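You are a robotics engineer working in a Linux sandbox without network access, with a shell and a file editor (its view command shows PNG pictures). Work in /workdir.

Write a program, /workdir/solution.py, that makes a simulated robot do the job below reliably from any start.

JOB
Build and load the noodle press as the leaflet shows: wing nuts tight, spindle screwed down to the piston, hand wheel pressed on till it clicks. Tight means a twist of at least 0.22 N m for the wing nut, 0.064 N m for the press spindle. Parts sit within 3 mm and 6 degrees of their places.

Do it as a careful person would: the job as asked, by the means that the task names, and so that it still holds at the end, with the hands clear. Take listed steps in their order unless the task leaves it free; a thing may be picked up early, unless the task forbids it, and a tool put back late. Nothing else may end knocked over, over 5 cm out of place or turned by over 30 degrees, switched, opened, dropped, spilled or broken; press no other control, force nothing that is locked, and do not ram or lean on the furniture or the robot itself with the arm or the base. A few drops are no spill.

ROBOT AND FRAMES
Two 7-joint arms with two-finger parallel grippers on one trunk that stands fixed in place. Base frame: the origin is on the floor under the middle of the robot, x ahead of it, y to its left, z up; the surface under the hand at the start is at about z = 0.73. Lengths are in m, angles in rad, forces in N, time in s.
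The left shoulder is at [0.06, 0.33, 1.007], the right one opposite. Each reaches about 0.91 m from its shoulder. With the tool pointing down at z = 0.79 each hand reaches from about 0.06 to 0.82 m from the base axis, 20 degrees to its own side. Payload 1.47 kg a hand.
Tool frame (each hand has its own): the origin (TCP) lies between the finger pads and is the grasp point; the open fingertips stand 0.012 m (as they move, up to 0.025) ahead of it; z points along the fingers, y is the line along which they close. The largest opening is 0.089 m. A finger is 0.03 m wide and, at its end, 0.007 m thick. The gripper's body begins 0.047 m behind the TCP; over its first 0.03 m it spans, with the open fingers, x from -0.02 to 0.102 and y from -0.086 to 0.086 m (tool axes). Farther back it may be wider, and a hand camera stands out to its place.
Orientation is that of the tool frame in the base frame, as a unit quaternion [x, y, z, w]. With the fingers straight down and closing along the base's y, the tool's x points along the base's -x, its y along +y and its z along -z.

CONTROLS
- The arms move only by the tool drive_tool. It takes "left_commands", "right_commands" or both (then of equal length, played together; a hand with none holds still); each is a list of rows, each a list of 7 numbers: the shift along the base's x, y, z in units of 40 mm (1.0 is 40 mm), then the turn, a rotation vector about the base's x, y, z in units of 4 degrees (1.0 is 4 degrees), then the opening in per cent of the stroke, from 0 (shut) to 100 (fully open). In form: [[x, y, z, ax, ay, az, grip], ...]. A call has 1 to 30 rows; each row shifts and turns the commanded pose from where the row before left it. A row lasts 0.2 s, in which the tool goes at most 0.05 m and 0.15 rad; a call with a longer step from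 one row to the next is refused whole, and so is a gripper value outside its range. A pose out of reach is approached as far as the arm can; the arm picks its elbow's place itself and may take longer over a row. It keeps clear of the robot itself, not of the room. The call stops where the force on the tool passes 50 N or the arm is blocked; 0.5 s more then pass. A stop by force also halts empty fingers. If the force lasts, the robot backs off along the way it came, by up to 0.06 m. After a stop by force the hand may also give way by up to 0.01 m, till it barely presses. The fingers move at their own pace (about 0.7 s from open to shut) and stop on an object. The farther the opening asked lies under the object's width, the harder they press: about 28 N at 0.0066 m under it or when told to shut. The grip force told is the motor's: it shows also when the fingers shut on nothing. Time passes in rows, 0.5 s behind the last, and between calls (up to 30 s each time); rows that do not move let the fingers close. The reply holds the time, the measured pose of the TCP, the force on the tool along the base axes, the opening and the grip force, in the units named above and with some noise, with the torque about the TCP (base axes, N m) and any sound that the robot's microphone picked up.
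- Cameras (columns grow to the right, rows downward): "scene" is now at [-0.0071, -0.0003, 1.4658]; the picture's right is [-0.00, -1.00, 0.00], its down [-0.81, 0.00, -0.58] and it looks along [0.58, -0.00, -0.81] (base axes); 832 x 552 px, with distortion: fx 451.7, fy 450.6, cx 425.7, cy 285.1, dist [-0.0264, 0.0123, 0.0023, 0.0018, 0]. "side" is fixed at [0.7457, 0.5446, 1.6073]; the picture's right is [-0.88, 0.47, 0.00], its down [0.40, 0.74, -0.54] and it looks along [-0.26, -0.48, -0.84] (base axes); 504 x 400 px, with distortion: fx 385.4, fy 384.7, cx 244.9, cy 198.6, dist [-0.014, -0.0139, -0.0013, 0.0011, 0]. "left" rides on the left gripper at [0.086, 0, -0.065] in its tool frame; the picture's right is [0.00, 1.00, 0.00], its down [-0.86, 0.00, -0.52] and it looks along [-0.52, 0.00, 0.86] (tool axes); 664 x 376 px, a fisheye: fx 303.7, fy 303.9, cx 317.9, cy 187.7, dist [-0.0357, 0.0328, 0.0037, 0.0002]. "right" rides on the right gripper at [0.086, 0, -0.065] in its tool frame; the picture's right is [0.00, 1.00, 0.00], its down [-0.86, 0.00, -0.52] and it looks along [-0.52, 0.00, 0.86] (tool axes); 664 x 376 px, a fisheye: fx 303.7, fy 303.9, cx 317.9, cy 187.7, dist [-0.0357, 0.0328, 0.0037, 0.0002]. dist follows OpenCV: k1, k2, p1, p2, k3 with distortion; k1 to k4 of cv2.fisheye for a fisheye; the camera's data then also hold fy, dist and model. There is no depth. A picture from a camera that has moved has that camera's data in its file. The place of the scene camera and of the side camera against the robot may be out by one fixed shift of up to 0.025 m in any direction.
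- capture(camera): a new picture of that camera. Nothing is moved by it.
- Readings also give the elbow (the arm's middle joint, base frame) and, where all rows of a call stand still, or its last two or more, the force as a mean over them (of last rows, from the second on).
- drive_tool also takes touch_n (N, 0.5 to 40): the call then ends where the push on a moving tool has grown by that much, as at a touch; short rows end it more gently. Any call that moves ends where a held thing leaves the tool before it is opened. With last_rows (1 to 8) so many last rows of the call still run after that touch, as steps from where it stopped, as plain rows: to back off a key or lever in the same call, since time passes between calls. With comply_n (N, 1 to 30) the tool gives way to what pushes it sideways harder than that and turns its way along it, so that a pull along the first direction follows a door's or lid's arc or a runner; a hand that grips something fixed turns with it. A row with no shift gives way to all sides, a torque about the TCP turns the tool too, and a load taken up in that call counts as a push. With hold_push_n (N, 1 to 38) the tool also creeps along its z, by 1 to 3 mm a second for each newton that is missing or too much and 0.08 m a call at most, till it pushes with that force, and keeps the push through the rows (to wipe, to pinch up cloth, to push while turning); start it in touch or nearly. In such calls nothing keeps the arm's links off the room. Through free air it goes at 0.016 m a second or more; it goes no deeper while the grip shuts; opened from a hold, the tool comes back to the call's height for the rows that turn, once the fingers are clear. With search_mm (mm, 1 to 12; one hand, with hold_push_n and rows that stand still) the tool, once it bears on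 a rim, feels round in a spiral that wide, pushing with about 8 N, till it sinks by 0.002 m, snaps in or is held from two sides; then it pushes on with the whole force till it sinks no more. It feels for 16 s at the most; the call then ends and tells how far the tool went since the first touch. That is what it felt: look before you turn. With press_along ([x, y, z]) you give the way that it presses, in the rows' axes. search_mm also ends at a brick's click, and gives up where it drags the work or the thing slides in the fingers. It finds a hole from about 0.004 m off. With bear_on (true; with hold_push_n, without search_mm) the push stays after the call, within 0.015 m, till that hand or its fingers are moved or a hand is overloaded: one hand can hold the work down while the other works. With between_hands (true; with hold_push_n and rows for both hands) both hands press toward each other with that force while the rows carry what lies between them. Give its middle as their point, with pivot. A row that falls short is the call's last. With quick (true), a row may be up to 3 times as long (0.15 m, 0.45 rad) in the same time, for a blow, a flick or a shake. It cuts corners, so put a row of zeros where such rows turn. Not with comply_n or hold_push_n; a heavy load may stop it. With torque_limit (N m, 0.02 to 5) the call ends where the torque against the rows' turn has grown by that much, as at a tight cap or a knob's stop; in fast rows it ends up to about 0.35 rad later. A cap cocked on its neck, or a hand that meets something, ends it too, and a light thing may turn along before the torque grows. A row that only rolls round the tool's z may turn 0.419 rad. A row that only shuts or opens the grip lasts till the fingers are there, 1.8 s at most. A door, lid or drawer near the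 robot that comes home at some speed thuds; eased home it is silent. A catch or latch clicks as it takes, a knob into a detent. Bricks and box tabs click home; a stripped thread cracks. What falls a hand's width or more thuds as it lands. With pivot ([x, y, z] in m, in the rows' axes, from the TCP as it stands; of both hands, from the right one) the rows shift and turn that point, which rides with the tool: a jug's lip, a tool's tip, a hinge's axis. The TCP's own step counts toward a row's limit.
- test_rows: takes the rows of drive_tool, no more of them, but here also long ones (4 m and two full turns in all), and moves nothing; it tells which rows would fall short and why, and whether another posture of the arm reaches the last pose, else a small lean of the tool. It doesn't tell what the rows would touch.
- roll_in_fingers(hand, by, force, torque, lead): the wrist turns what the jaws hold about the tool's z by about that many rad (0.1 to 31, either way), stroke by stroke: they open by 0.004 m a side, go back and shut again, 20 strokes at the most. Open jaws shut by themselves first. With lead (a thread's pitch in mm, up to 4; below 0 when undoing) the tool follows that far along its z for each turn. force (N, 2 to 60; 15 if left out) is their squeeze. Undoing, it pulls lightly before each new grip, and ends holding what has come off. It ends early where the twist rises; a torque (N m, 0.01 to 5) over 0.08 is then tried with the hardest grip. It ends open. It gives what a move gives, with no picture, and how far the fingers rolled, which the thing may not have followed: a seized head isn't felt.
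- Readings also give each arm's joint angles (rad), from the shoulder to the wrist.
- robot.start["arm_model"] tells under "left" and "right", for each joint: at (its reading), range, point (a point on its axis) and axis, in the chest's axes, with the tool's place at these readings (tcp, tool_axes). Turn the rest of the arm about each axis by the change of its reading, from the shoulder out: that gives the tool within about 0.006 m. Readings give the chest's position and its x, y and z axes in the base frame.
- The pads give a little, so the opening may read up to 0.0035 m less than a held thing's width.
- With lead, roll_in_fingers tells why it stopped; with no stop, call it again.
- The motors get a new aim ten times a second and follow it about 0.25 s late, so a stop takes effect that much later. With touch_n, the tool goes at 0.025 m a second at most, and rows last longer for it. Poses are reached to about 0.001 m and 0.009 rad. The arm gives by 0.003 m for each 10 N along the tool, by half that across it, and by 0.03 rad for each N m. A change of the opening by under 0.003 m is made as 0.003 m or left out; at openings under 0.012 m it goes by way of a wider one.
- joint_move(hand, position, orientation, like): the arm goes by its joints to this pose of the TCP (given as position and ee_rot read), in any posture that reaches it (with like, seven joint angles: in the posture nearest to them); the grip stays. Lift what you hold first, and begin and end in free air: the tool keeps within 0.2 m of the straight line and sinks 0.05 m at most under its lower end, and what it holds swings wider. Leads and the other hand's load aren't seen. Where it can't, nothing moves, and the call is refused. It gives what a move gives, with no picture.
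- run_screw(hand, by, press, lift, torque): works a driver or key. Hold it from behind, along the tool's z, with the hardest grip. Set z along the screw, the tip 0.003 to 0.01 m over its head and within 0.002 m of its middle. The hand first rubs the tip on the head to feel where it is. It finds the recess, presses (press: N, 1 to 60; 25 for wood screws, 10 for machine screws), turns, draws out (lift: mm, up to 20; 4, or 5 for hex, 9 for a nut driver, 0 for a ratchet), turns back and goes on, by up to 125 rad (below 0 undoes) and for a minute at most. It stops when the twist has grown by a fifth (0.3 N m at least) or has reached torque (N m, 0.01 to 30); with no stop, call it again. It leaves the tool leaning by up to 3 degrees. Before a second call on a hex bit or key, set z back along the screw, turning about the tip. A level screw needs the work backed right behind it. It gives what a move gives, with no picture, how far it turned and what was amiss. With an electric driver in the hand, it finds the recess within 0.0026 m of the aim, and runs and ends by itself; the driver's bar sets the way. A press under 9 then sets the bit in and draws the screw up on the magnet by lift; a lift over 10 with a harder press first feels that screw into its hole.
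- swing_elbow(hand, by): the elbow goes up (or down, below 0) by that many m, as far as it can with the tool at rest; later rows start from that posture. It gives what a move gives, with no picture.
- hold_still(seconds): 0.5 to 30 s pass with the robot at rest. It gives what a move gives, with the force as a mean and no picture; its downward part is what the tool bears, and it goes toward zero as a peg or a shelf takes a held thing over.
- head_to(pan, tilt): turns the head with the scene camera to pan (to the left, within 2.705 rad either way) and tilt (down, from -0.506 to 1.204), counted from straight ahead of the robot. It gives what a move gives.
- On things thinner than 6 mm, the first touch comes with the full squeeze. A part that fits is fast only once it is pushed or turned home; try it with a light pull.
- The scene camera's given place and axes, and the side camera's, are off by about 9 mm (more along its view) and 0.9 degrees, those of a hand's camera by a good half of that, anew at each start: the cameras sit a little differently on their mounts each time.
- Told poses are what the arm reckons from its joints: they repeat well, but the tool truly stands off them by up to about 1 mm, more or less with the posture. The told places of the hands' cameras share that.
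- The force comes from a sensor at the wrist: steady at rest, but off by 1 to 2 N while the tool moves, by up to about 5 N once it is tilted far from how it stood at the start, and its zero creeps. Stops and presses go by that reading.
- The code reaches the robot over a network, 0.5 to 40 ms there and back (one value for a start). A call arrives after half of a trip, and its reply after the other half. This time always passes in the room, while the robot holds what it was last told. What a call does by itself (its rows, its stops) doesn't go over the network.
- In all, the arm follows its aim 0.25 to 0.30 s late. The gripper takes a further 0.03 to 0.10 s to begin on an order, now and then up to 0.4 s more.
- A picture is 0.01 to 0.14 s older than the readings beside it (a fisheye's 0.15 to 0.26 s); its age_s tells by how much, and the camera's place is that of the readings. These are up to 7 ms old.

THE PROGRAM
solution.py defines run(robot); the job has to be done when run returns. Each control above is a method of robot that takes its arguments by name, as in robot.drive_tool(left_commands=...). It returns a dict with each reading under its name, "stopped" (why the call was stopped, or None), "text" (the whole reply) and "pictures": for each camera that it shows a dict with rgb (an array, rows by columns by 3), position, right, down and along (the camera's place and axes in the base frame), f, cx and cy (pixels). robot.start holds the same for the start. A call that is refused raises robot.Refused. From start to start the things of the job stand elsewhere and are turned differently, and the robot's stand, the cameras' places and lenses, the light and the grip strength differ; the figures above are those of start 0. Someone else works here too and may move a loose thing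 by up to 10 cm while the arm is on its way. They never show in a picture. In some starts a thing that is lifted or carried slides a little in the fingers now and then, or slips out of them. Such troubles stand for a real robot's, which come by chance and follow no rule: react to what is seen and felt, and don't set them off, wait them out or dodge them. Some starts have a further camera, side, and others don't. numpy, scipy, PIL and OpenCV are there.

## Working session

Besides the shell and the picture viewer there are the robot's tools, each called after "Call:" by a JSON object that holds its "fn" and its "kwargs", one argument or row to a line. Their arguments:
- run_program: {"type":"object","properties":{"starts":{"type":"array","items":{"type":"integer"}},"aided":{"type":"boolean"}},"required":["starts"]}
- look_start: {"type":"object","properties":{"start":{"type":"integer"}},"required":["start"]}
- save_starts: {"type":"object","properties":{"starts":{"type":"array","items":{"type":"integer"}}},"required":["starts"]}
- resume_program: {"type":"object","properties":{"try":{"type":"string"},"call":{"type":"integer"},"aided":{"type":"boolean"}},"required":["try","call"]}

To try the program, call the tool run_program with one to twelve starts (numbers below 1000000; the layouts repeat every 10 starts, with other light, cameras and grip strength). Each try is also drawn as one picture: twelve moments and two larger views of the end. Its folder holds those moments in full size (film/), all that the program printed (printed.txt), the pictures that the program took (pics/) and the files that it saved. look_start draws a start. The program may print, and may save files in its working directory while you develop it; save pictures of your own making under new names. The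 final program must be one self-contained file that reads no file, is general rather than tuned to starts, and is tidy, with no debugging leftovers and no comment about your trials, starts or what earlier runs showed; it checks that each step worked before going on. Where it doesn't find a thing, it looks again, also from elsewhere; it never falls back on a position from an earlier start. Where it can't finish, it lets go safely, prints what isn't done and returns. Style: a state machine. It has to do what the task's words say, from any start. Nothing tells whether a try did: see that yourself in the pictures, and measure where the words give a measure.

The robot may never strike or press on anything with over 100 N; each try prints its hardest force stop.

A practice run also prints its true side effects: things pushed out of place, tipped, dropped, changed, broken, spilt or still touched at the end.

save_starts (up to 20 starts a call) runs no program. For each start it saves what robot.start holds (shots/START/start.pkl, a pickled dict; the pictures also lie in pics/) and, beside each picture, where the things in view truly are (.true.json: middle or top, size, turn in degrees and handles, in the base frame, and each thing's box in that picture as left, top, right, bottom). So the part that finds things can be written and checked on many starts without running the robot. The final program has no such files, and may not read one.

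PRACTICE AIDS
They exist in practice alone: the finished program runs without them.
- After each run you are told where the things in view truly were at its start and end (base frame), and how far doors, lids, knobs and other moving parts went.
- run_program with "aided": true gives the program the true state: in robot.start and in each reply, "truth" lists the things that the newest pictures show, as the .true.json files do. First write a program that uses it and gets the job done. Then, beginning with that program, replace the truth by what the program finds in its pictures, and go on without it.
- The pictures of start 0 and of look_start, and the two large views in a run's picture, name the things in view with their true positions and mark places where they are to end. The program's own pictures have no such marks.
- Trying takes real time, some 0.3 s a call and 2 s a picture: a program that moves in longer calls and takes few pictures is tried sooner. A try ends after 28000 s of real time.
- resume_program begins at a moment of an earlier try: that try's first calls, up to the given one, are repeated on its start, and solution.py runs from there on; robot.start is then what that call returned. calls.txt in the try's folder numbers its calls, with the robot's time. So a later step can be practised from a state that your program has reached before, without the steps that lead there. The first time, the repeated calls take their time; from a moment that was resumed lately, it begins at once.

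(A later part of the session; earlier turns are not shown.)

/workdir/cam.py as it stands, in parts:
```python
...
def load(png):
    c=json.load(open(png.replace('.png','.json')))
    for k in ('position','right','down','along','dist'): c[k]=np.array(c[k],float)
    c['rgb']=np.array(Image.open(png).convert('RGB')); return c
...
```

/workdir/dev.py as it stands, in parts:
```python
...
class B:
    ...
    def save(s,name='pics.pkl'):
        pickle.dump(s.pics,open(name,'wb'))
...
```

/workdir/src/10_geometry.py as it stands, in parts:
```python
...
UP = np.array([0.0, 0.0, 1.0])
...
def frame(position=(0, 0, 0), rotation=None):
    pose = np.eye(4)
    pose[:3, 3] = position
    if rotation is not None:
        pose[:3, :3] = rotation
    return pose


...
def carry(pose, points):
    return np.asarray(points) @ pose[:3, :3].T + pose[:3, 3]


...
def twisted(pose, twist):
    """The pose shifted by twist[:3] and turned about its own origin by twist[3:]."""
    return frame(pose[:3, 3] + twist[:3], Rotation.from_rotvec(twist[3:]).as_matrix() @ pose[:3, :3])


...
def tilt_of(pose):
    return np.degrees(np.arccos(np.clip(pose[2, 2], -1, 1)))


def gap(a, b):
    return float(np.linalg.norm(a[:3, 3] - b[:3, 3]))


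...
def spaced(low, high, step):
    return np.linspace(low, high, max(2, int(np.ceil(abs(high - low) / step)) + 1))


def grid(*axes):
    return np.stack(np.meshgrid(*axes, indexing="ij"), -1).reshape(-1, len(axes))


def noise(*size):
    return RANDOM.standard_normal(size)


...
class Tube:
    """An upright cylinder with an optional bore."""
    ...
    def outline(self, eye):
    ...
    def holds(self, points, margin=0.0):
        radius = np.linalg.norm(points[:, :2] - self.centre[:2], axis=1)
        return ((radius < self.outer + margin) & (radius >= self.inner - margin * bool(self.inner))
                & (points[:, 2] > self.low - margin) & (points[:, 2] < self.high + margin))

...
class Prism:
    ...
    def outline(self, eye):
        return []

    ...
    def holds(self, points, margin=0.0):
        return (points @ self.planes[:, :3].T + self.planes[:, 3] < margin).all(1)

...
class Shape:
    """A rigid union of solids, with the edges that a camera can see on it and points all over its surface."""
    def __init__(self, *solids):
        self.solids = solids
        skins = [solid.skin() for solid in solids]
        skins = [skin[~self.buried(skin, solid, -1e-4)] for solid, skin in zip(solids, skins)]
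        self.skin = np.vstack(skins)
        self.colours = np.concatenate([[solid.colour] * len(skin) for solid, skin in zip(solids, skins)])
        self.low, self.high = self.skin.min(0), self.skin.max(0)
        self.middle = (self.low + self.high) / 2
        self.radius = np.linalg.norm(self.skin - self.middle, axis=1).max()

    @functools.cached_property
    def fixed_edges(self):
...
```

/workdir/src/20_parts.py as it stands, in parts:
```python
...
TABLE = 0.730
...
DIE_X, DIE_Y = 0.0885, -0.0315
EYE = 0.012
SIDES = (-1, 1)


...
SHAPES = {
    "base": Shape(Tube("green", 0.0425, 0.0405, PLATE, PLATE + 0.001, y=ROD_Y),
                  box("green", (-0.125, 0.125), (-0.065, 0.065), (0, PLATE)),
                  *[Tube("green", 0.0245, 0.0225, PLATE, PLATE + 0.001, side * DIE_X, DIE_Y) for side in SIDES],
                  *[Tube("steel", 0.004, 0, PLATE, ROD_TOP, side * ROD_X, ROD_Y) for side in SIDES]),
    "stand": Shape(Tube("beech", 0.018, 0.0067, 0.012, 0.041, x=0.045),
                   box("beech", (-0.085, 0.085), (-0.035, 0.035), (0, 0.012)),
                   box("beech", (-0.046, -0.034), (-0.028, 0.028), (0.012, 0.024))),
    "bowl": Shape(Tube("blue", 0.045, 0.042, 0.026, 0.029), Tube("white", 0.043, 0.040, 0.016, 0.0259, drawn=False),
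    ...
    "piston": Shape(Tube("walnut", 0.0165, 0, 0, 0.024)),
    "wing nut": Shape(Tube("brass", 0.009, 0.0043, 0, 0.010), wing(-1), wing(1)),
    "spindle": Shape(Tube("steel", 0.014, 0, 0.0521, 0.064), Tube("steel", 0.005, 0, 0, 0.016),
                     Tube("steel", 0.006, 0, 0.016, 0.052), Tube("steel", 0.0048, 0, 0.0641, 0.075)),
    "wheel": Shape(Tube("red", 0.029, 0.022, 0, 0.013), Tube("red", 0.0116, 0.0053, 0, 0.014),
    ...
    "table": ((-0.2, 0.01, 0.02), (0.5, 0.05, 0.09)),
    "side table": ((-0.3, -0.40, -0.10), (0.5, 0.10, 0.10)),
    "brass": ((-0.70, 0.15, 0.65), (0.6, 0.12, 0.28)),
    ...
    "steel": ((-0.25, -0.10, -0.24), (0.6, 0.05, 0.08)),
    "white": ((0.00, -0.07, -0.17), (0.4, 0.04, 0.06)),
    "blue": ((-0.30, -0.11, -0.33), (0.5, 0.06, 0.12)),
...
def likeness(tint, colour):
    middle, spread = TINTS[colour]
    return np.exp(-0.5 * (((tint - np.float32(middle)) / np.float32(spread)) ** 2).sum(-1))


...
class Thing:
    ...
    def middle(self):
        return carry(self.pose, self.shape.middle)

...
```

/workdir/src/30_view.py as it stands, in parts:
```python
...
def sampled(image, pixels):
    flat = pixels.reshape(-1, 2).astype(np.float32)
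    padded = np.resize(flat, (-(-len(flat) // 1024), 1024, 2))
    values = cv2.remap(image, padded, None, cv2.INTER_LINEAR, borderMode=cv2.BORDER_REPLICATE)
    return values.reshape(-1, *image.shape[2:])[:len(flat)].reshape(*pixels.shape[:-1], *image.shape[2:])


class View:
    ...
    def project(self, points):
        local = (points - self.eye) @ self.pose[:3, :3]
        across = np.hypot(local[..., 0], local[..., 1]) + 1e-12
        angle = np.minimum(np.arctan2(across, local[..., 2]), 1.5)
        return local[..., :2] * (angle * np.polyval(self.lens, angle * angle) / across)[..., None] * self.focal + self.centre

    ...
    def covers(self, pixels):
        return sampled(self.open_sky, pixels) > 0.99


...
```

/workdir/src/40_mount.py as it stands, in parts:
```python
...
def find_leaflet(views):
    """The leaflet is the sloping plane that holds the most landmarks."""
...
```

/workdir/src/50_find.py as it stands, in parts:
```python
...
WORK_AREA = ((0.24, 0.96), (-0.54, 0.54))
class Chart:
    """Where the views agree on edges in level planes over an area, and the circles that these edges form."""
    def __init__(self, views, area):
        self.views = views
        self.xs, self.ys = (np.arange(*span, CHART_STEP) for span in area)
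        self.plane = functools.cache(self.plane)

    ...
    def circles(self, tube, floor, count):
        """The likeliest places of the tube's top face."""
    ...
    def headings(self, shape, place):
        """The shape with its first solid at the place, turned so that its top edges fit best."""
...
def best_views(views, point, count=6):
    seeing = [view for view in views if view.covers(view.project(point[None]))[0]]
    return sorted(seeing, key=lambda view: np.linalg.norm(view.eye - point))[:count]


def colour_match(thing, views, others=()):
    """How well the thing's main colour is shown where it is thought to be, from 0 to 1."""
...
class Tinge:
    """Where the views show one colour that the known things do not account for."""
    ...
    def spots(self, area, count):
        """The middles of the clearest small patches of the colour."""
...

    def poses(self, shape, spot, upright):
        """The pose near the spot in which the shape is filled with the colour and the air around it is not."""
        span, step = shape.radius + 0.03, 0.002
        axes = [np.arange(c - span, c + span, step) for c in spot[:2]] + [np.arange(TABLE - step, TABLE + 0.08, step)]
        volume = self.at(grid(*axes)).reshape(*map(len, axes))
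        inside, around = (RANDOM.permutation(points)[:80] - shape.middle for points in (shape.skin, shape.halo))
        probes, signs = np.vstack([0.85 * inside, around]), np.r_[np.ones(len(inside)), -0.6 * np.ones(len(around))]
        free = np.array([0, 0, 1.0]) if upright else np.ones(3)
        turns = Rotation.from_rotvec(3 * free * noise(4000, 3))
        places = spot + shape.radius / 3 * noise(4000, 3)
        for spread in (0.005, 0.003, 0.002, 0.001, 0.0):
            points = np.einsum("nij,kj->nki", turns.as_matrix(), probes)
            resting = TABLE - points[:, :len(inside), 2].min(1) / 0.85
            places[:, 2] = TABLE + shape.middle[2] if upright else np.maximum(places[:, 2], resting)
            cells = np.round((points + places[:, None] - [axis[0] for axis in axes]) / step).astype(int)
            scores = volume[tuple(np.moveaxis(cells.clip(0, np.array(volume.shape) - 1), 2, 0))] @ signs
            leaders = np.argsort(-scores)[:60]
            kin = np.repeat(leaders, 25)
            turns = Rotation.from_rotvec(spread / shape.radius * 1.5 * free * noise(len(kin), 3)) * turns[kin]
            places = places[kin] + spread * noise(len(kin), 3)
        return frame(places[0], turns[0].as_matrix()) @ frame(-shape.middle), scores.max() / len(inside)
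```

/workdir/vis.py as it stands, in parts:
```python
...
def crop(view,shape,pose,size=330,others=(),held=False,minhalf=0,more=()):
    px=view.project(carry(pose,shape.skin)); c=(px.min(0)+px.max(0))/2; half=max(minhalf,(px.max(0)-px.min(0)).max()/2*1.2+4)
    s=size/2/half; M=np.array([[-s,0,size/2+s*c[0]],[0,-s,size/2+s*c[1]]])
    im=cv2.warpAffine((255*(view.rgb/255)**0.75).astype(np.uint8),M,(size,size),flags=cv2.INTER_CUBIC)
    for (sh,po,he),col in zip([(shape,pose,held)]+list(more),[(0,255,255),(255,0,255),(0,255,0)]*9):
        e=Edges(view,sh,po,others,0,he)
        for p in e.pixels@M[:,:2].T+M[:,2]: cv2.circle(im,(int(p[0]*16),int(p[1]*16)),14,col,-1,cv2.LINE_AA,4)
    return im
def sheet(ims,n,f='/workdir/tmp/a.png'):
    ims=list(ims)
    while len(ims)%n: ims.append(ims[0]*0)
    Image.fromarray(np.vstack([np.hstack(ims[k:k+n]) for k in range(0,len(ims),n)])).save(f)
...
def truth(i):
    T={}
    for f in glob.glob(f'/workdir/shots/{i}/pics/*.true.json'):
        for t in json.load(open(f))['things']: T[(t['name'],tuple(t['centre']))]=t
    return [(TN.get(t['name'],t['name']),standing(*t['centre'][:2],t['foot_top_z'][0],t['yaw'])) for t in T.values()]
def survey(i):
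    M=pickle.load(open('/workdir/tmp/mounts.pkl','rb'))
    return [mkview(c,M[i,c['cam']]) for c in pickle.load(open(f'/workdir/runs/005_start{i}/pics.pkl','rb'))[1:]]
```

View /workdir/tmp/a.png

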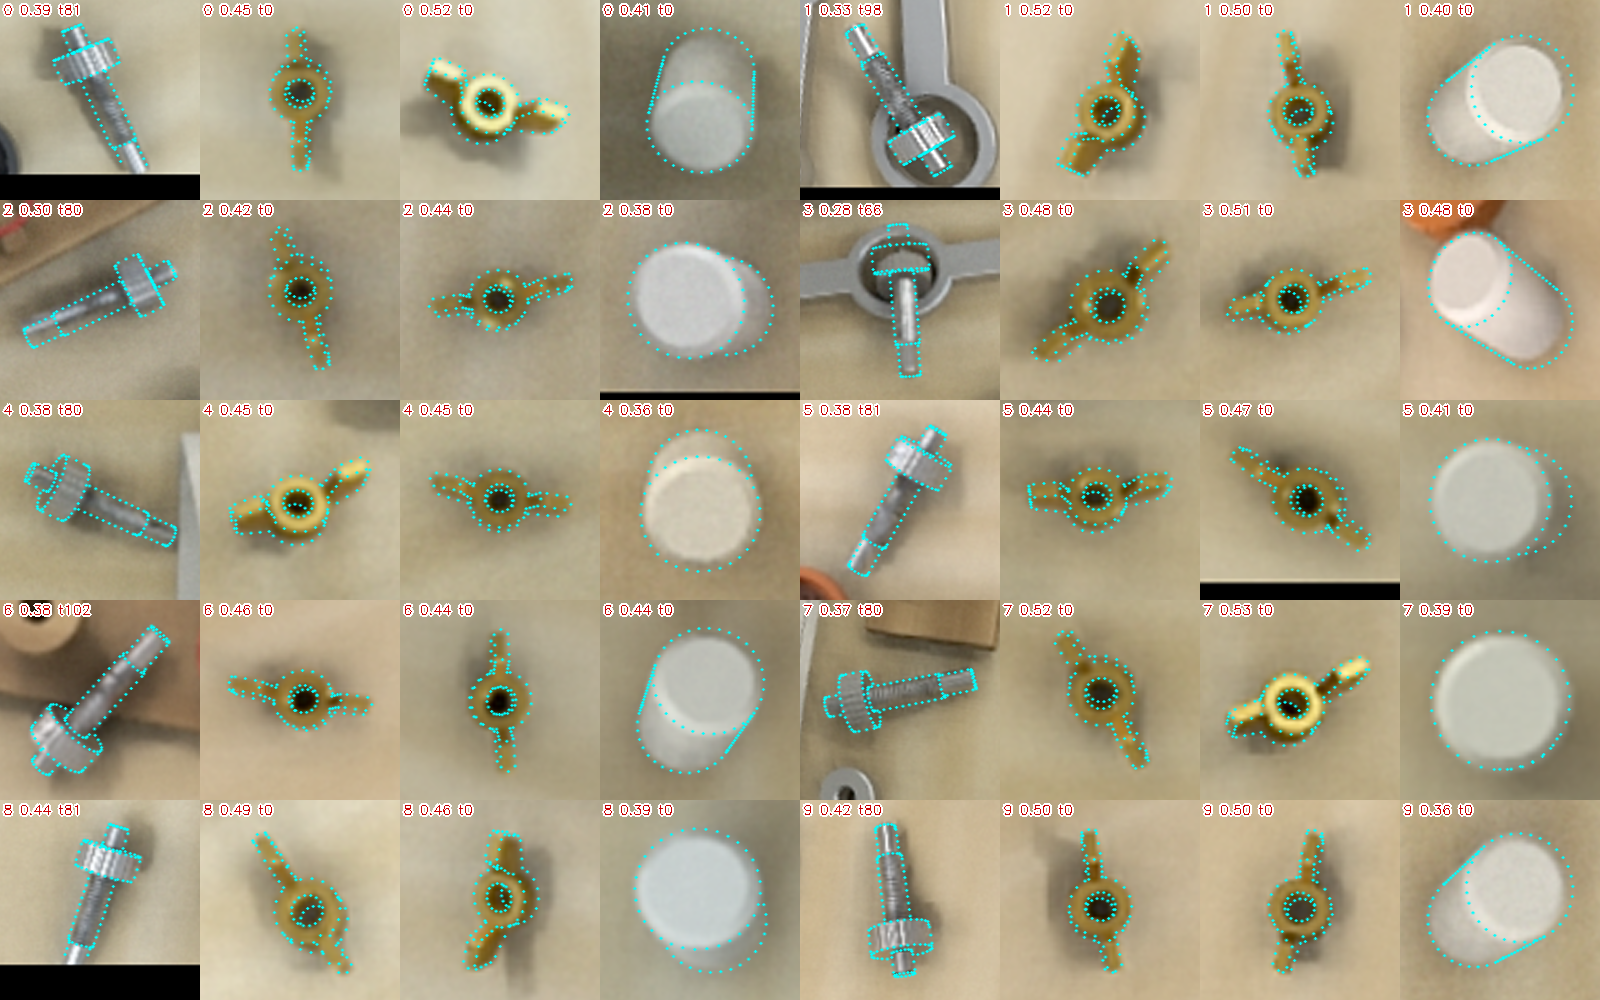

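```bash
cd /workdir && cat >> src/50_find.py <<'EOF'
def fitted(thing, views, known, reach, freedoms=None):
    """The thing at the pose near its own that the views bear out best, with a score for edges and colour together."""
    if freedoms is None:
        freedoms = FREE if tilt_of(thing.pose) > 5 else SLIDING if thing.shape.round else ON_TABLE
    others = [other for other in known if other is not thing and other.kind != "leaflet"]
    views = best_views(views, thing.middle)
    if not views:
        return replace(thing, score=0.0)
    pose, score = fit(thing.shape, thing.pose, views, freedoms, reach, [(other.shape, other.pose) for other in others])
    moved = replace(thing, pose=pose)
    moved.score = score * min(1.0, 2 * colour_match(moved, views, others)) ** 0.5
    return moved


def clashes(thing, known):
    """Whether the thing would share its room with the table or with a known thing."""
    skin = thing.skin
    return (skin[:, 2] < TABLE - 0.004).any() or any(
        other.holds(skin, -0.001).mean() > 0.04 or np.linalg.norm(other.middle - thing.middle) < 0.008 for other in known)


def by_rims(kind, chart, known):
    """Upright candidates, from the circles of their top faces."""
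    shape = SHAPES[kind]
    floors = [TABLE, TABLE + RIB] if kind == "seal" else [TABLE]
    places = [place for floor in floors for place in chart.circles(shape.solids[0], floor, 14 if kind == "base" else 9)]
    poses = [frame(place) if shape.round else chart.headings(shape, place) for place in places]
    return [fitted(Thing(kind, pose), chart.views, known, 0.003) for pose in poses]


def by_colour(kind, views, area, known, upright):
    """Candidates from patches of the thing's colour, upright or lying any way."""
    shape = SHAPES[kind]
    tinge = Tinge(views, shape.solids[0].colour, known)
    found = [fitted(Thing(kind, tinge.pose_near(shape, spot, upright)), views, known, 0.005, None if upright else FREE)
             for spot in tinge.spots(area, 6)]
    for _ in range(0 if upright else 2):
        best = max(found, key=lambda thing: thing.score)
        level = np.cross(UP, best.pose[:3, 2])
        for angle, height in itertools.product((-0.5, -0.25, 0.25, 0.5), (0.3, 0.6)):
            hinge = frame(carry(best.pose, height * shape.high[2] * UP))
            pose = twisted(hinge, np.r_[0, 0, 0, angle * level]) @ np.linalg.inv(hinge) @ best.pose
            found.append(fitted(Thing(kind, pose), views, known, 0.005, FREE))
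    return found


def find(kind, count, chart, known):
    """Up to so many things of the kind in the chart's area, besides the known ones."""
    ways = [lambda: by_rims(kind, chart, known),
            lambda: by_colour(kind, chart.views, chart.area, known, True),
            lambda: by_colour(kind, chart.views, chart.area, known, False)]
    found = []
    for way in ways[{"wing nut": 1, "dough": 1, "spindle": 2}.get(kind, 0):]:
        for thing in sorted(way() if len(found) < count else [], key=lambda thing: -thing.score):
            if len(found) < count and thing.score > sure(kind) and not clashes(thing, known + found):
                found.append(thing)
    return found


def sure(kind):
    """The score from which a thing counts as seen."""
    return 0.25 if kind in ("dough", "spindle", "wing nut") else 0.36


def find_clutter(views, known):
    """Points of the air over the table that no view shows to be empty: things that are not part of the job."""
    points = grid(spaced(0.28, 0.92, 0.006), spaced(-0.62, 0.62, 0.006), TABLE + np.arange(0.007, 0.13, 0.006))
    looks = np.zeros(len(points), int)
    for view in views:
        bare = np.maximum(likeness(view.tint, "table"), likeness(view.tint, "side table")) > 0.15
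        empty = np.maximum(cv2.erode(bare.astype(np.uint8), np.ones((3, 3))), cv2.dilate(view.outline(known), np.ones((5, 5))))
        pixels = view.project(points)
        covered = view.covers(pixels)
        left = ~covered | (sampled(empty.astype(np.float32), pixels) < 0.5)
        points, looks = points[left], (looks + covered)[left]
    return points[looks >= 3]


EOF
python3 - <<'EOF'
s=open('/workdir/src/50_find.py').read()
s=s.replace('def poses(self, shape, spot, upright)','def pose_near(self, shape, spot, upright)').replace(", scores.max() / len(inside)","")
s=s.replace("        self.views = views\n        self.xs","        self.views, self.area = views, area\n        self.xs")
open('/workdir/src/50_find.py','w').write(s)
s=open('/workdir/src/10_geometry.py').read()
s=s.replace('''        self.radius = np.linalg.norm(self.skin - self.middle, axis=1).max()
''','''        self.radius = np.linalg.norm(self.skin - self.middle, axis=1).max()
        self.round = all(isinstance(solid, Tube) for solid in solids)
''')
open('/workdir/src/10_geometry.py','w').write(s)
s=open('/workdir/src/20_parts.py').read()
s=s.replace('EYE = 0.012\n','EYE = 0.012\nRIB = 0.024\n').replace('(0.012, 0.024))),','(0.012, RIB))),')
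s=s.replace('''    "spindle": Shape(Tube("steel", 0.014, 0, 0.0521, 0.064), Tube("steel", 0.005, 0, 0, 0.016),
                     Tube("steel", 0.006, 0, 0.016, 0.052), Tube("steel", 0.0048, 0, 0.0641, 0.075)),''','''    "spindle": Shape(Tube("chrome", 0.014, 0, 0.0521, 0.064), Tube("chrome", 0.005, 0, 0, 0.016),
                     Tube("chrome", 0.006, 0, 0.016, 0.052), Tube("chrome", 0.0048, 0, 0.0641, 0.075)),''').replace('Tube("steel", 0.004,','Tube("chrome", 0.004,')
s=s.replace('''    "white": ((''','''    "chrome": ((-0.35, -0.08, -0.17), (0.6, 0.05, 0.09)),
    "white": ((''')
open('/workdir/src/20_parts.py','w').write(s)
EOF
cat > t6.py <<'EOF'
from vis import *
np.set_printoptions(precision=2,suppress=True)
KINDS={'base':1,'stand':1,'yoke':1,'bridge':1,'bowl':1,'sieve':1,'brass die':1,'copper die':1,'black die':1,'wheel':1,'seal':1,'barrel':1,'long pillar':2,'short pillar':2,'piston':1,'dough':1,'wing nut':2,'spindle':1}
W={}
for i in map(int,sys.argv[2:]):
    V=survey(i); T=truth(i); t=time.time(); K=[find_leaflet(V)]; C=Chart(V,WORK_AREA); out=[]
    for k,n in KINDS.items():
        F=find(k,n,C,K); K+=F
        if len(F)<n: out.append(f'MISSING {k}')
        for f in F:
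            tr=[gap(q,f.pose) for n,q in T if n==k]
            out.append(f'{k[:6]} {f.score:.2f}'+(' WRONG' if tr and min(tr)>0.004 else ''))
            if k in('spindle','wheel','stand'):
                v=best_views(V,f.middle)[0]; out.append(str(np.median(sampled(v.tint,v.project(f.skin)),0)))
    cl=find_clutter(V,K); W[i]=([(f.kind,f.pose) for f in K],cl)
    print(i,*out,'tilt',round(tilt_of(K[-1].pose)),len(cl),round(time.time()-t),flush=True)
pickle.dump(W,open(f'tmp/worlds{sys.argv[1]}.pkl','wb'))
EOF
export OMP_NUM_THREADS=1 OPENBLAS_NUM_THREADS=1; python3 t6.py a 0 1 2 3 4 > tmp/a.txt & python3 t6.py b 5 6 7 8 9 > tmp/b.txt; wait; cat tmp/a.txt tmp/b.txt
```

```text
0 base 0.59 stand 0.57 [-0.39  0.12  0.13] yoke 0.63 bridge 0.63 bowl 0.70 sieve 0.59 brass  0.59 copper 0.59 black  0.57 wheel 0.63 [-0.88  0.71 -0.1 ] seal 0.58 barrel 0.60 long p 0.81 long p 0.80 short  0.75 short  0.72 WRONG piston 0.68 dough 0.38 wing n 0.52 wing n 0.45 spindl 0.39 [-0.22 -0.09 -0.19] tilt 81 33608 28
1 base 0.59 stand 0.51 [-0.25  0.1   0.09] yoke 0.57 bridge 0.59 bowl 0.72 sieve 0.58 brass  0.57 copper 0.60 black  0.60 wheel 0.61 [-0.83  0.76 -0.13] seal 0.62 barrel 0.67 long p 0.78 long p 0.71 short  0.73 short  0.71 piston 0.74 dough 0.39 wing n 0.52 wing n 0.50 spindl 0.34 [-0.43 -0.08 -0.19] tilt 100 34514 30
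2 base 0.54 stand 0.51 [-0.35  0.11  0.11] yoke 0.64 bridge 0.63 bowl 0.64 sieve 0.48 brass  0.55 copper 0.53 black  0.51 wheel 0.55 [-0.78  0.74 -0.13] seal 0.55 barrel 0.55 long p 0.74 long p 0.73 short  0.73 short  0.73 piston 0.69 dough 0.38 wing n 0.44 wing n 0.41 spindl 0.30 [-0.09 -0.09 -0.2 ] tilt 80 34246 30
3 base 0.59 stand 0.58 [-0.39  0.13  0.14] yoke 0.61 bridge 0.64 bowl 0.68 sieve 0.56 brass  0.62 copper 0.62 black  0.58 wheel 0.59 [-0.77  0.78 -0.12] seal 0.60 barrel 0.58 long p 0.73 long p 0.72 short  0.76 WRONG short  0.74 piston 0.72 dough 0.45 wing n 0.51 wing n 0.48 spindl 0.29 [ 0.12 -0.1  -0.18] tilt 64 30567 30
4 base 0.59 stand 0.52 [-0.37  0.13  0.12] yoke 0.62 bridge 0.62 bowl 0.70 sieve 0.58 brass  0.58 copper 0.57 black  0.54 wheel 0.60 [-0.78  0.79 -0.12] seal 0.56 barrel 0.60 long p 0.78 long p 0.77 short  0.75 short  0.73 piston 0.73 dough 0.36 wing n 0.46 wing n 0.45 spindl 0.35 [-0.26 -0.09 -0.19] tilt 80 35267 29
5 base 0.61 stand 0.57 [-0.39  0.12  0.11] yoke 0.63 bridge 0.66 bowl 0.69 sieve 0.54 brass  0.60 copper 0.62 black  0.60 wheel 0.61 [-0.79  0.78 -0.14] seal 0.58 barrel 0.63 long p 0.76 long p 0.76 short  0.74 short  0.71 piston 0.73 dough 0.41 wing n 0.47 wing n 0.44 spindl 0.38 [-0.26 -0.07 -0.19] tilt 81 31583 28
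6 base 0.55 stand 0.50 [-0.45  0.13  0.12] yoke 0.56 bridge 0.59 bowl 0.65 sieve 0.54 brass  0.55 copper 0.57 black  0.56 wheel 0.61 [-0.78  0.8  -0.11] seal 0.56 barrel 0.57 long p 0.72 long p 0.67 short  0.71 short  0.69 piston 0.68 dough 0.44 wing n 0.46 wing n 0.44 spindl 0.38 [-0.22 -0.08 -0.2 ] tilt 102 34592 30
7 base 0.59 stand 0.58 [-0.42  0.13  0.14] yoke 0.62 bridge 0.63 bowl 0.71 sieve 0.55 brass  0.64 copper 0.62 black  0.63 wheel 0.66 [-0.83  0.76 -0.11] seal 0.62 barrel 0.58 long p 0.78 long p 0.75 short  0.78 short  0.73 piston 0.70 dough 0.40 wing n 0.52 wing n 0.51 spindl 0.38 [-0.44 -0.07 -0.17] tilt 80 31333 29
8 base 0.59 stand 0.55 [-0.57  0.13  0.15] yoke 0.64 bridge 0.65 bowl 0.69 sieve 0.57 brass  0.56 copper 0.62 black  0.58 wheel 0.57 [-0.81  0.79 -0.11] seal 0.58 barrel 0.57 long p 0.78 long p 0.75 short  0.77 short  0.76 piston 0.71 dough 0.40 wing n 0.49 wing n 0.45 spindl 0.41 [-0.24 -0.08 -0.19] tilt 81 31886 30
9 base 0.54 stand 0.52 [-0.28  0.12  0.1 ] yoke 0.54 bridge 0.55 bowl 0.67 sieve 0.53 brass  0.57 copper 0.56 black  0.56 wheel 0.59 [-0.71  0.63 -0.17] seal 0.57 barrel 0.53 long p 0.72 long p 0.70 short  0.75 short  0.71 piston 0.65 dough 0.36 wing n 0.50 wing n 0.50 spindl 0.43 [-0.19 -0.07 -0.18] tilt 80 33378 28
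```

```bash
cd /workdir && cat > t7.py <<'EOF'
from vis import *
W={**pickle.load(open('tmp/worldsa.pkl','rb')),**pickle.load(open('tmp/worldsb.pkl','rb'))}
ims=[]
for i in (0,3,7):
    im=np.zeros((240,420,3),np.uint8); K,cl=W[i]
    P=lambda p:(((0.96-p[:,0])/0.003).astype(int).clip(0,238),((0.63-p[:,1])/0.003).astype(int).clip(0,418))
    for k,p in K: im[P(carry(p,SHAPES[k].skin))]=(90,90,90)
    cl=cl[np.argsort(cl[:,2])]; col=cv2.applyColorMap(((cl[:,2]-TABLE)*2000).clip(0,255).astype(np.uint8),cv2.COLORMAP_JET)[:,0,::-1]
    a,b=P(cl)
    for u in(0,1):
        for v in(0,1): im[a+u,b+v]=col
    ims.append(im)
top=np.hstack(ims); V=survey(3); p=W[3][0][-1][1]
row=np.hstack([crop(v,SHAPES['spindle'],p,210,minhalf=45) for v in best_views(V,p[:3,3])])
Image.fromarray(np.vstack([top,row])).save('tmp/a.png')
EOF
python3 t7.py
```

```text
(no output)
```

View /workdir/tmp/a.png

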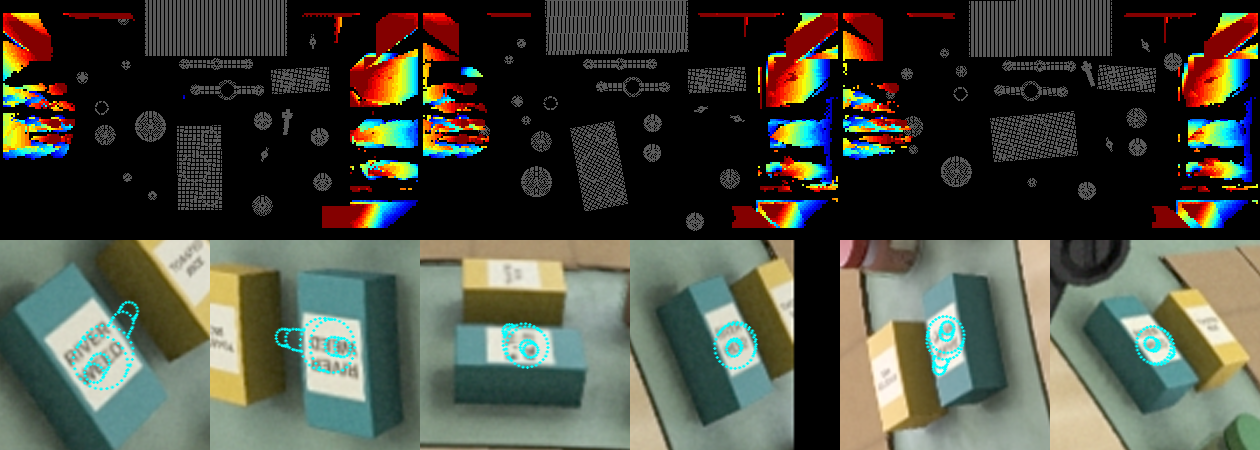

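```bash
cd /workdir && python3 - <<'EOF'
s=open('/workdir/src/50_find.py').read()
a=s.index('def clashes('); b=s.index('def by_rims(')
s=s[:a]+'''def plausible(thing, known):
    """Whether the thing would rest on something, without sharing its room with the table or with a known thing."""
    skin = thing.skin
    near = [other for other in known if np.linalg.norm(other.middle - thing.middle) < other.shape.radius + thing.shape.radius]
    rests = abs(skin[:, 2].min() - TABLE) < 0.004 or skin[:, 2].min() > TABLE and any(o.holds(skin, 0.003).any() for o in near)
    return rests and not any(o.holds(skin, -0.0015).mean() > 0.04 or np.linalg.norm(o.middle - thing.middle) < 0.008 for o in near)


'''+s[b:]
s=s.replace("not clashes(thing, known + found)","plausible(thing, known + found)")
s=s.replace("best = max(found, key=lambda thing: thing.score)","best = max(found, key=lambda thing: thing.score + 0.15 * plausible(thing, known))")
a=s.index('def find_clutter(')
s=s[:a]+'''def find_clutter(views, known):
    """Points on the edges of things that are not part of the job: no view shows them empty, most show an edge."""
    points = grid(spaced(0.28, 0.92, 0.004), spaced(-0.62, 0.62, 0.004), TABLE + np.arange(0.008, 0.14, 0.004))
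    votes = np.zeros((len(points), 2), np.float32)
    for view in views:
        bare = np.maximum(likeness(view.tint, "table"), likeness(view.tint, "side table")) > 0.15
        empty = np.maximum(cv2.erode(bare.astype(np.uint8), np.ones((5, 5))), view.outline(known))
        edged = view.tensor[..., 0] + view.tensor[..., 2] > 4 * view.tensor[..., 3]
        maps = np.dstack([empty, edged, np.ones_like(empty)]) * view.open_sky[..., None]
        shown = sampled(maps, view.project(points))
        points, votes = points[shown[:, 0] < 0.5], (votes + shown[:, 1:])[shown[:, 0] < 0.5]
    return points[(votes[:, 1] > 3.5) & (votes[:, 0] > 0.85 * votes[:, 1])]


'''
open('/workdir/src/50_find.py','w').write(s)
EOF
export OMP_NUM_THREADS=1 OPENBLAS_NUM_THREADS=1; python3 t6.py a 0 3 > tmp/a.txt & python3 t6.py b 7 1 > tmp/b.txt; wait; cat tmp/a.txt tmp/b.txt | sed 's/.*spindl//' ; python3 t7.py
```

```text
 0.39 [-0.22 -0.09 -0.19] tilt 81 10966 30
e tilt 0 9947 29
 0.38 [-0.44 -0.07 -0.17] tilt 80 9460 29
 0.34 [-0.43 -0.08 -0.19] tilt 100 10840 28
```

View /workdir/tmp/a.png

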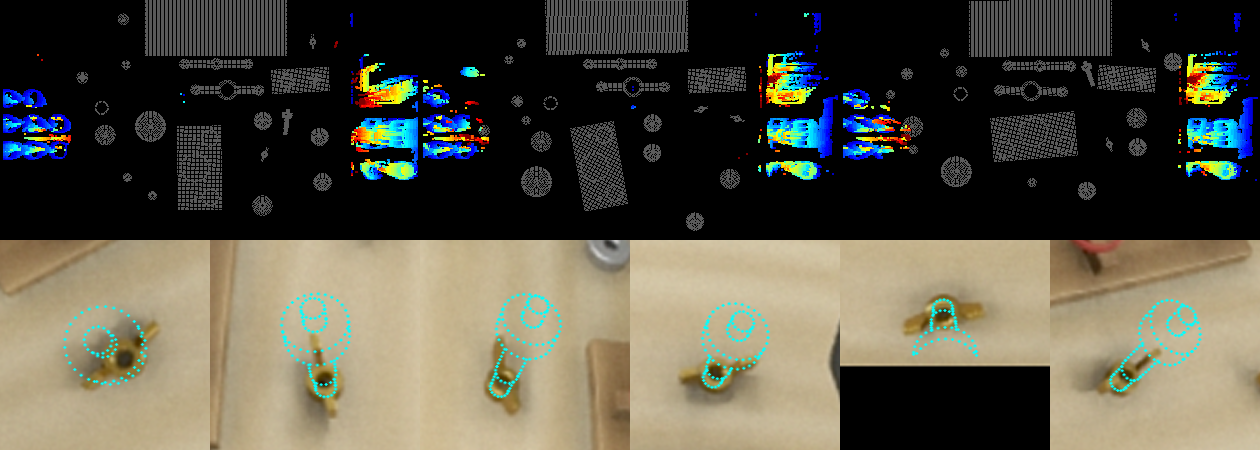

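```bash
cd /workdir && cat > t8.py <<'EOF'
from vis import *
W={**pickle.load(open('tmp/worldsa.pkl','rb')),**pickle.load(open('tmp/worldsb.pkl','rb'))}
V=survey(3); K=[Thing(k,p) for k,p in W[3][0] if k!='spindle']
F=by_colour('spindle',V,WORK_AREA,K,False)
for f in F: print(f.middle.round(3),round(tilt_of(f.pose)),round(f.score,2),plausible(f,K),round(f.skin[:,2].min(),4))
f=max([f for f in F if abs(f.middle[1])<0.1],key=lambda f:f.score)
sheet([crop(v,f.shape,f.pose,260,minhalf=45) for v in best_views(V,f.middle)],6)
EOF
python3 t8.py
```

```text
[ 0.681 -0.009  0.763] 151 0.31 True 0.7278
[ 0.559 -0.454  0.752] 47 0.26 False 0.7224
[ 0.569 -0.537  0.765] 57 0.27 False 0.7404
[ 0.692 -0.004  0.763] 150 0.24 True 0.7284
[0.66  0.546 0.757] 114 0.15 True 0.7335
[ 0.981 -0.236  0.766] 145 0.12 True 0.7324
[ 0.682 -0.009  0.76 ] 148 0.32 False 0.7258
[ 0.682 -0.009  0.757] 144 0.31 False 0.7241
[ 0.682 -0.009  0.761] 150 0.31 True 0.7265
[ 0.682 -0.009  0.762] 150 0.31 True 0.7266
[ 0.682 -0.009  0.762] 150 0.31 True 0.7267
[ 0.682 -0.009  0.761] 151 0.31 True 0.7261
[ 0.672 -0.008  0.764] 166 0.21 True 0.7268
[ 0.684 -0.009  0.769] 167 0.23 True 0.7313
[ 0.682 -0.009  0.76 ] 148 0.32 False 0.7257
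[ 0.682 -0.009  0.757] 143 0.31 False 0.7241
[ 0.682 -0.009  0.761] 149 0.32 True 0.7263
[ 0.682 -0.009  0.761] 149 0.32 False 0.7259
[ 0.682 -0.009  0.761] 151 0.31 True 0.7264
[ 0.682 -0.009  0.761] 151 0.31 True 0.726
[ 0.68  -0.009  0.754] 161 0.24 False 0.7169
[ 0.684 -0.009  0.768] 167 0.23 True 0.7307
```

View /workdir/tmp/a.png

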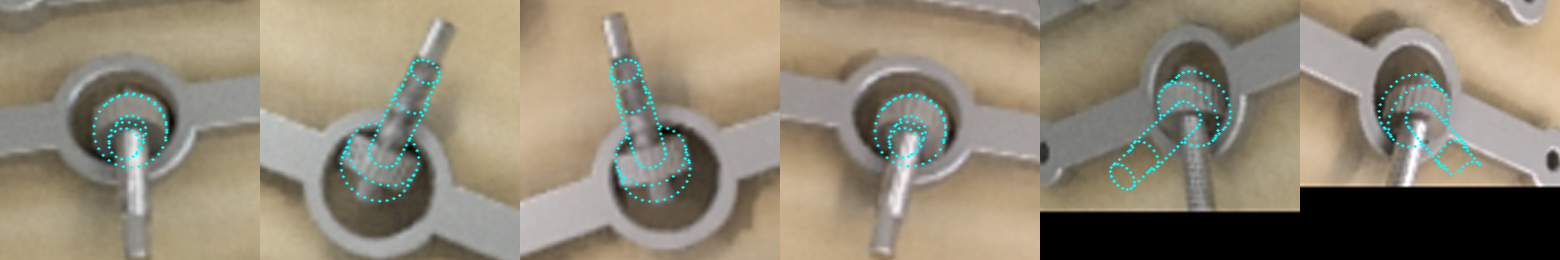

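```bash
cd /workdir && python3 - <<'EOF'
s=open('/workdir/src/50_find.py').read()
a=s.index('    for _ in range(0 if upright else 2):'); b=s.index('def find(')
s=s[:a]+'''    for height, angle in [] if upright else 2 * list(itertools.product((0.8, 0.3), (-0.8, -0.5, -0.25, 0.25, 0.5, 0.8))):
        best = max(found, key=lambda thing: thing.score + 0.15 * plausible(thing, known))
        level = np.cross(UP, best.pose[:3, 2]) + 0.05 * noise(3)
        hinge = frame(carry(best.pose, height * shape.high[2] * UP))
        pose = twisted(hinge, np.r_[0, 0, 0, angle * level / np.linalg.norm(level)]) @ np.linalg.inv(hinge) @ best.pose
        found.append(fitted(Thing(kind, pose), views, known, 0.005, FREE))
    return found


'''+s[b:]
open('/workdir/src/50_find.py','w').write(s)
EOF
python3 t8.py | tail -25
```

```text
[ 0.981 -0.236  0.766] 145 0.12 True 0.7324
[ 0.671 -0.009  0.748] 101 0.44 True 0.7294
[ 0.672 -0.009  0.747] 97 0.39 True 0.73
[ 0.671 -0.009  0.748] 101 0.44 True 0.7294
[ 0.671 -0.009  0.748] 102 0.44 True 0.7294
[ 0.671 -0.009  0.751] 106 0.4 True 0.7304
[ 0.682 -0.009  0.762] 150 0.31 True 0.7267
[ 0.672 -0.008  0.763] 51 0.25 False 0.7356
[ 0.672 -0.008  0.759] 71 0.29 False 0.7417
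[ 0.671 -0.009  0.748] 101 0.45 True 0.7294
[ 0.671 -0.009  0.748] 101 0.45 True 0.7294
[ 0.669 -0.009  0.741] 116 0.31 False 0.7167
[ 0.659 -0.009  0.733] 146 0.24 False 0.6993
[ 0.671 -0.009  0.733] 62 0.32 False 0.7111
[ 0.672 -0.009  0.747] 96 0.39 True 0.7302
[ 0.671 -0.009  0.748] 101 0.44 True 0.7294
[ 0.671 -0.009  0.748] 102 0.44 True 0.7294
[ 0.671 -0.008  0.753] 112 0.36 True 0.7301
[ 0.682 -0.009  0.76 ] 148 0.32 False 0.7254
[ 0.672 -0.008  0.763] 52 0.26 False 0.7363
[ 0.672 -0.009  0.76 ] 64 0.28 False 0.739
[ 0.671 -0.009  0.748] 101 0.44 True 0.7295
[ 0.671 -0.009  0.748] 101 0.44 True 0.7294
[ 0.669 -0.009  0.74 ] 116 0.31 False 0.716
[ 0.66  -0.009  0.735] 147 0.23 False 0.7012
```

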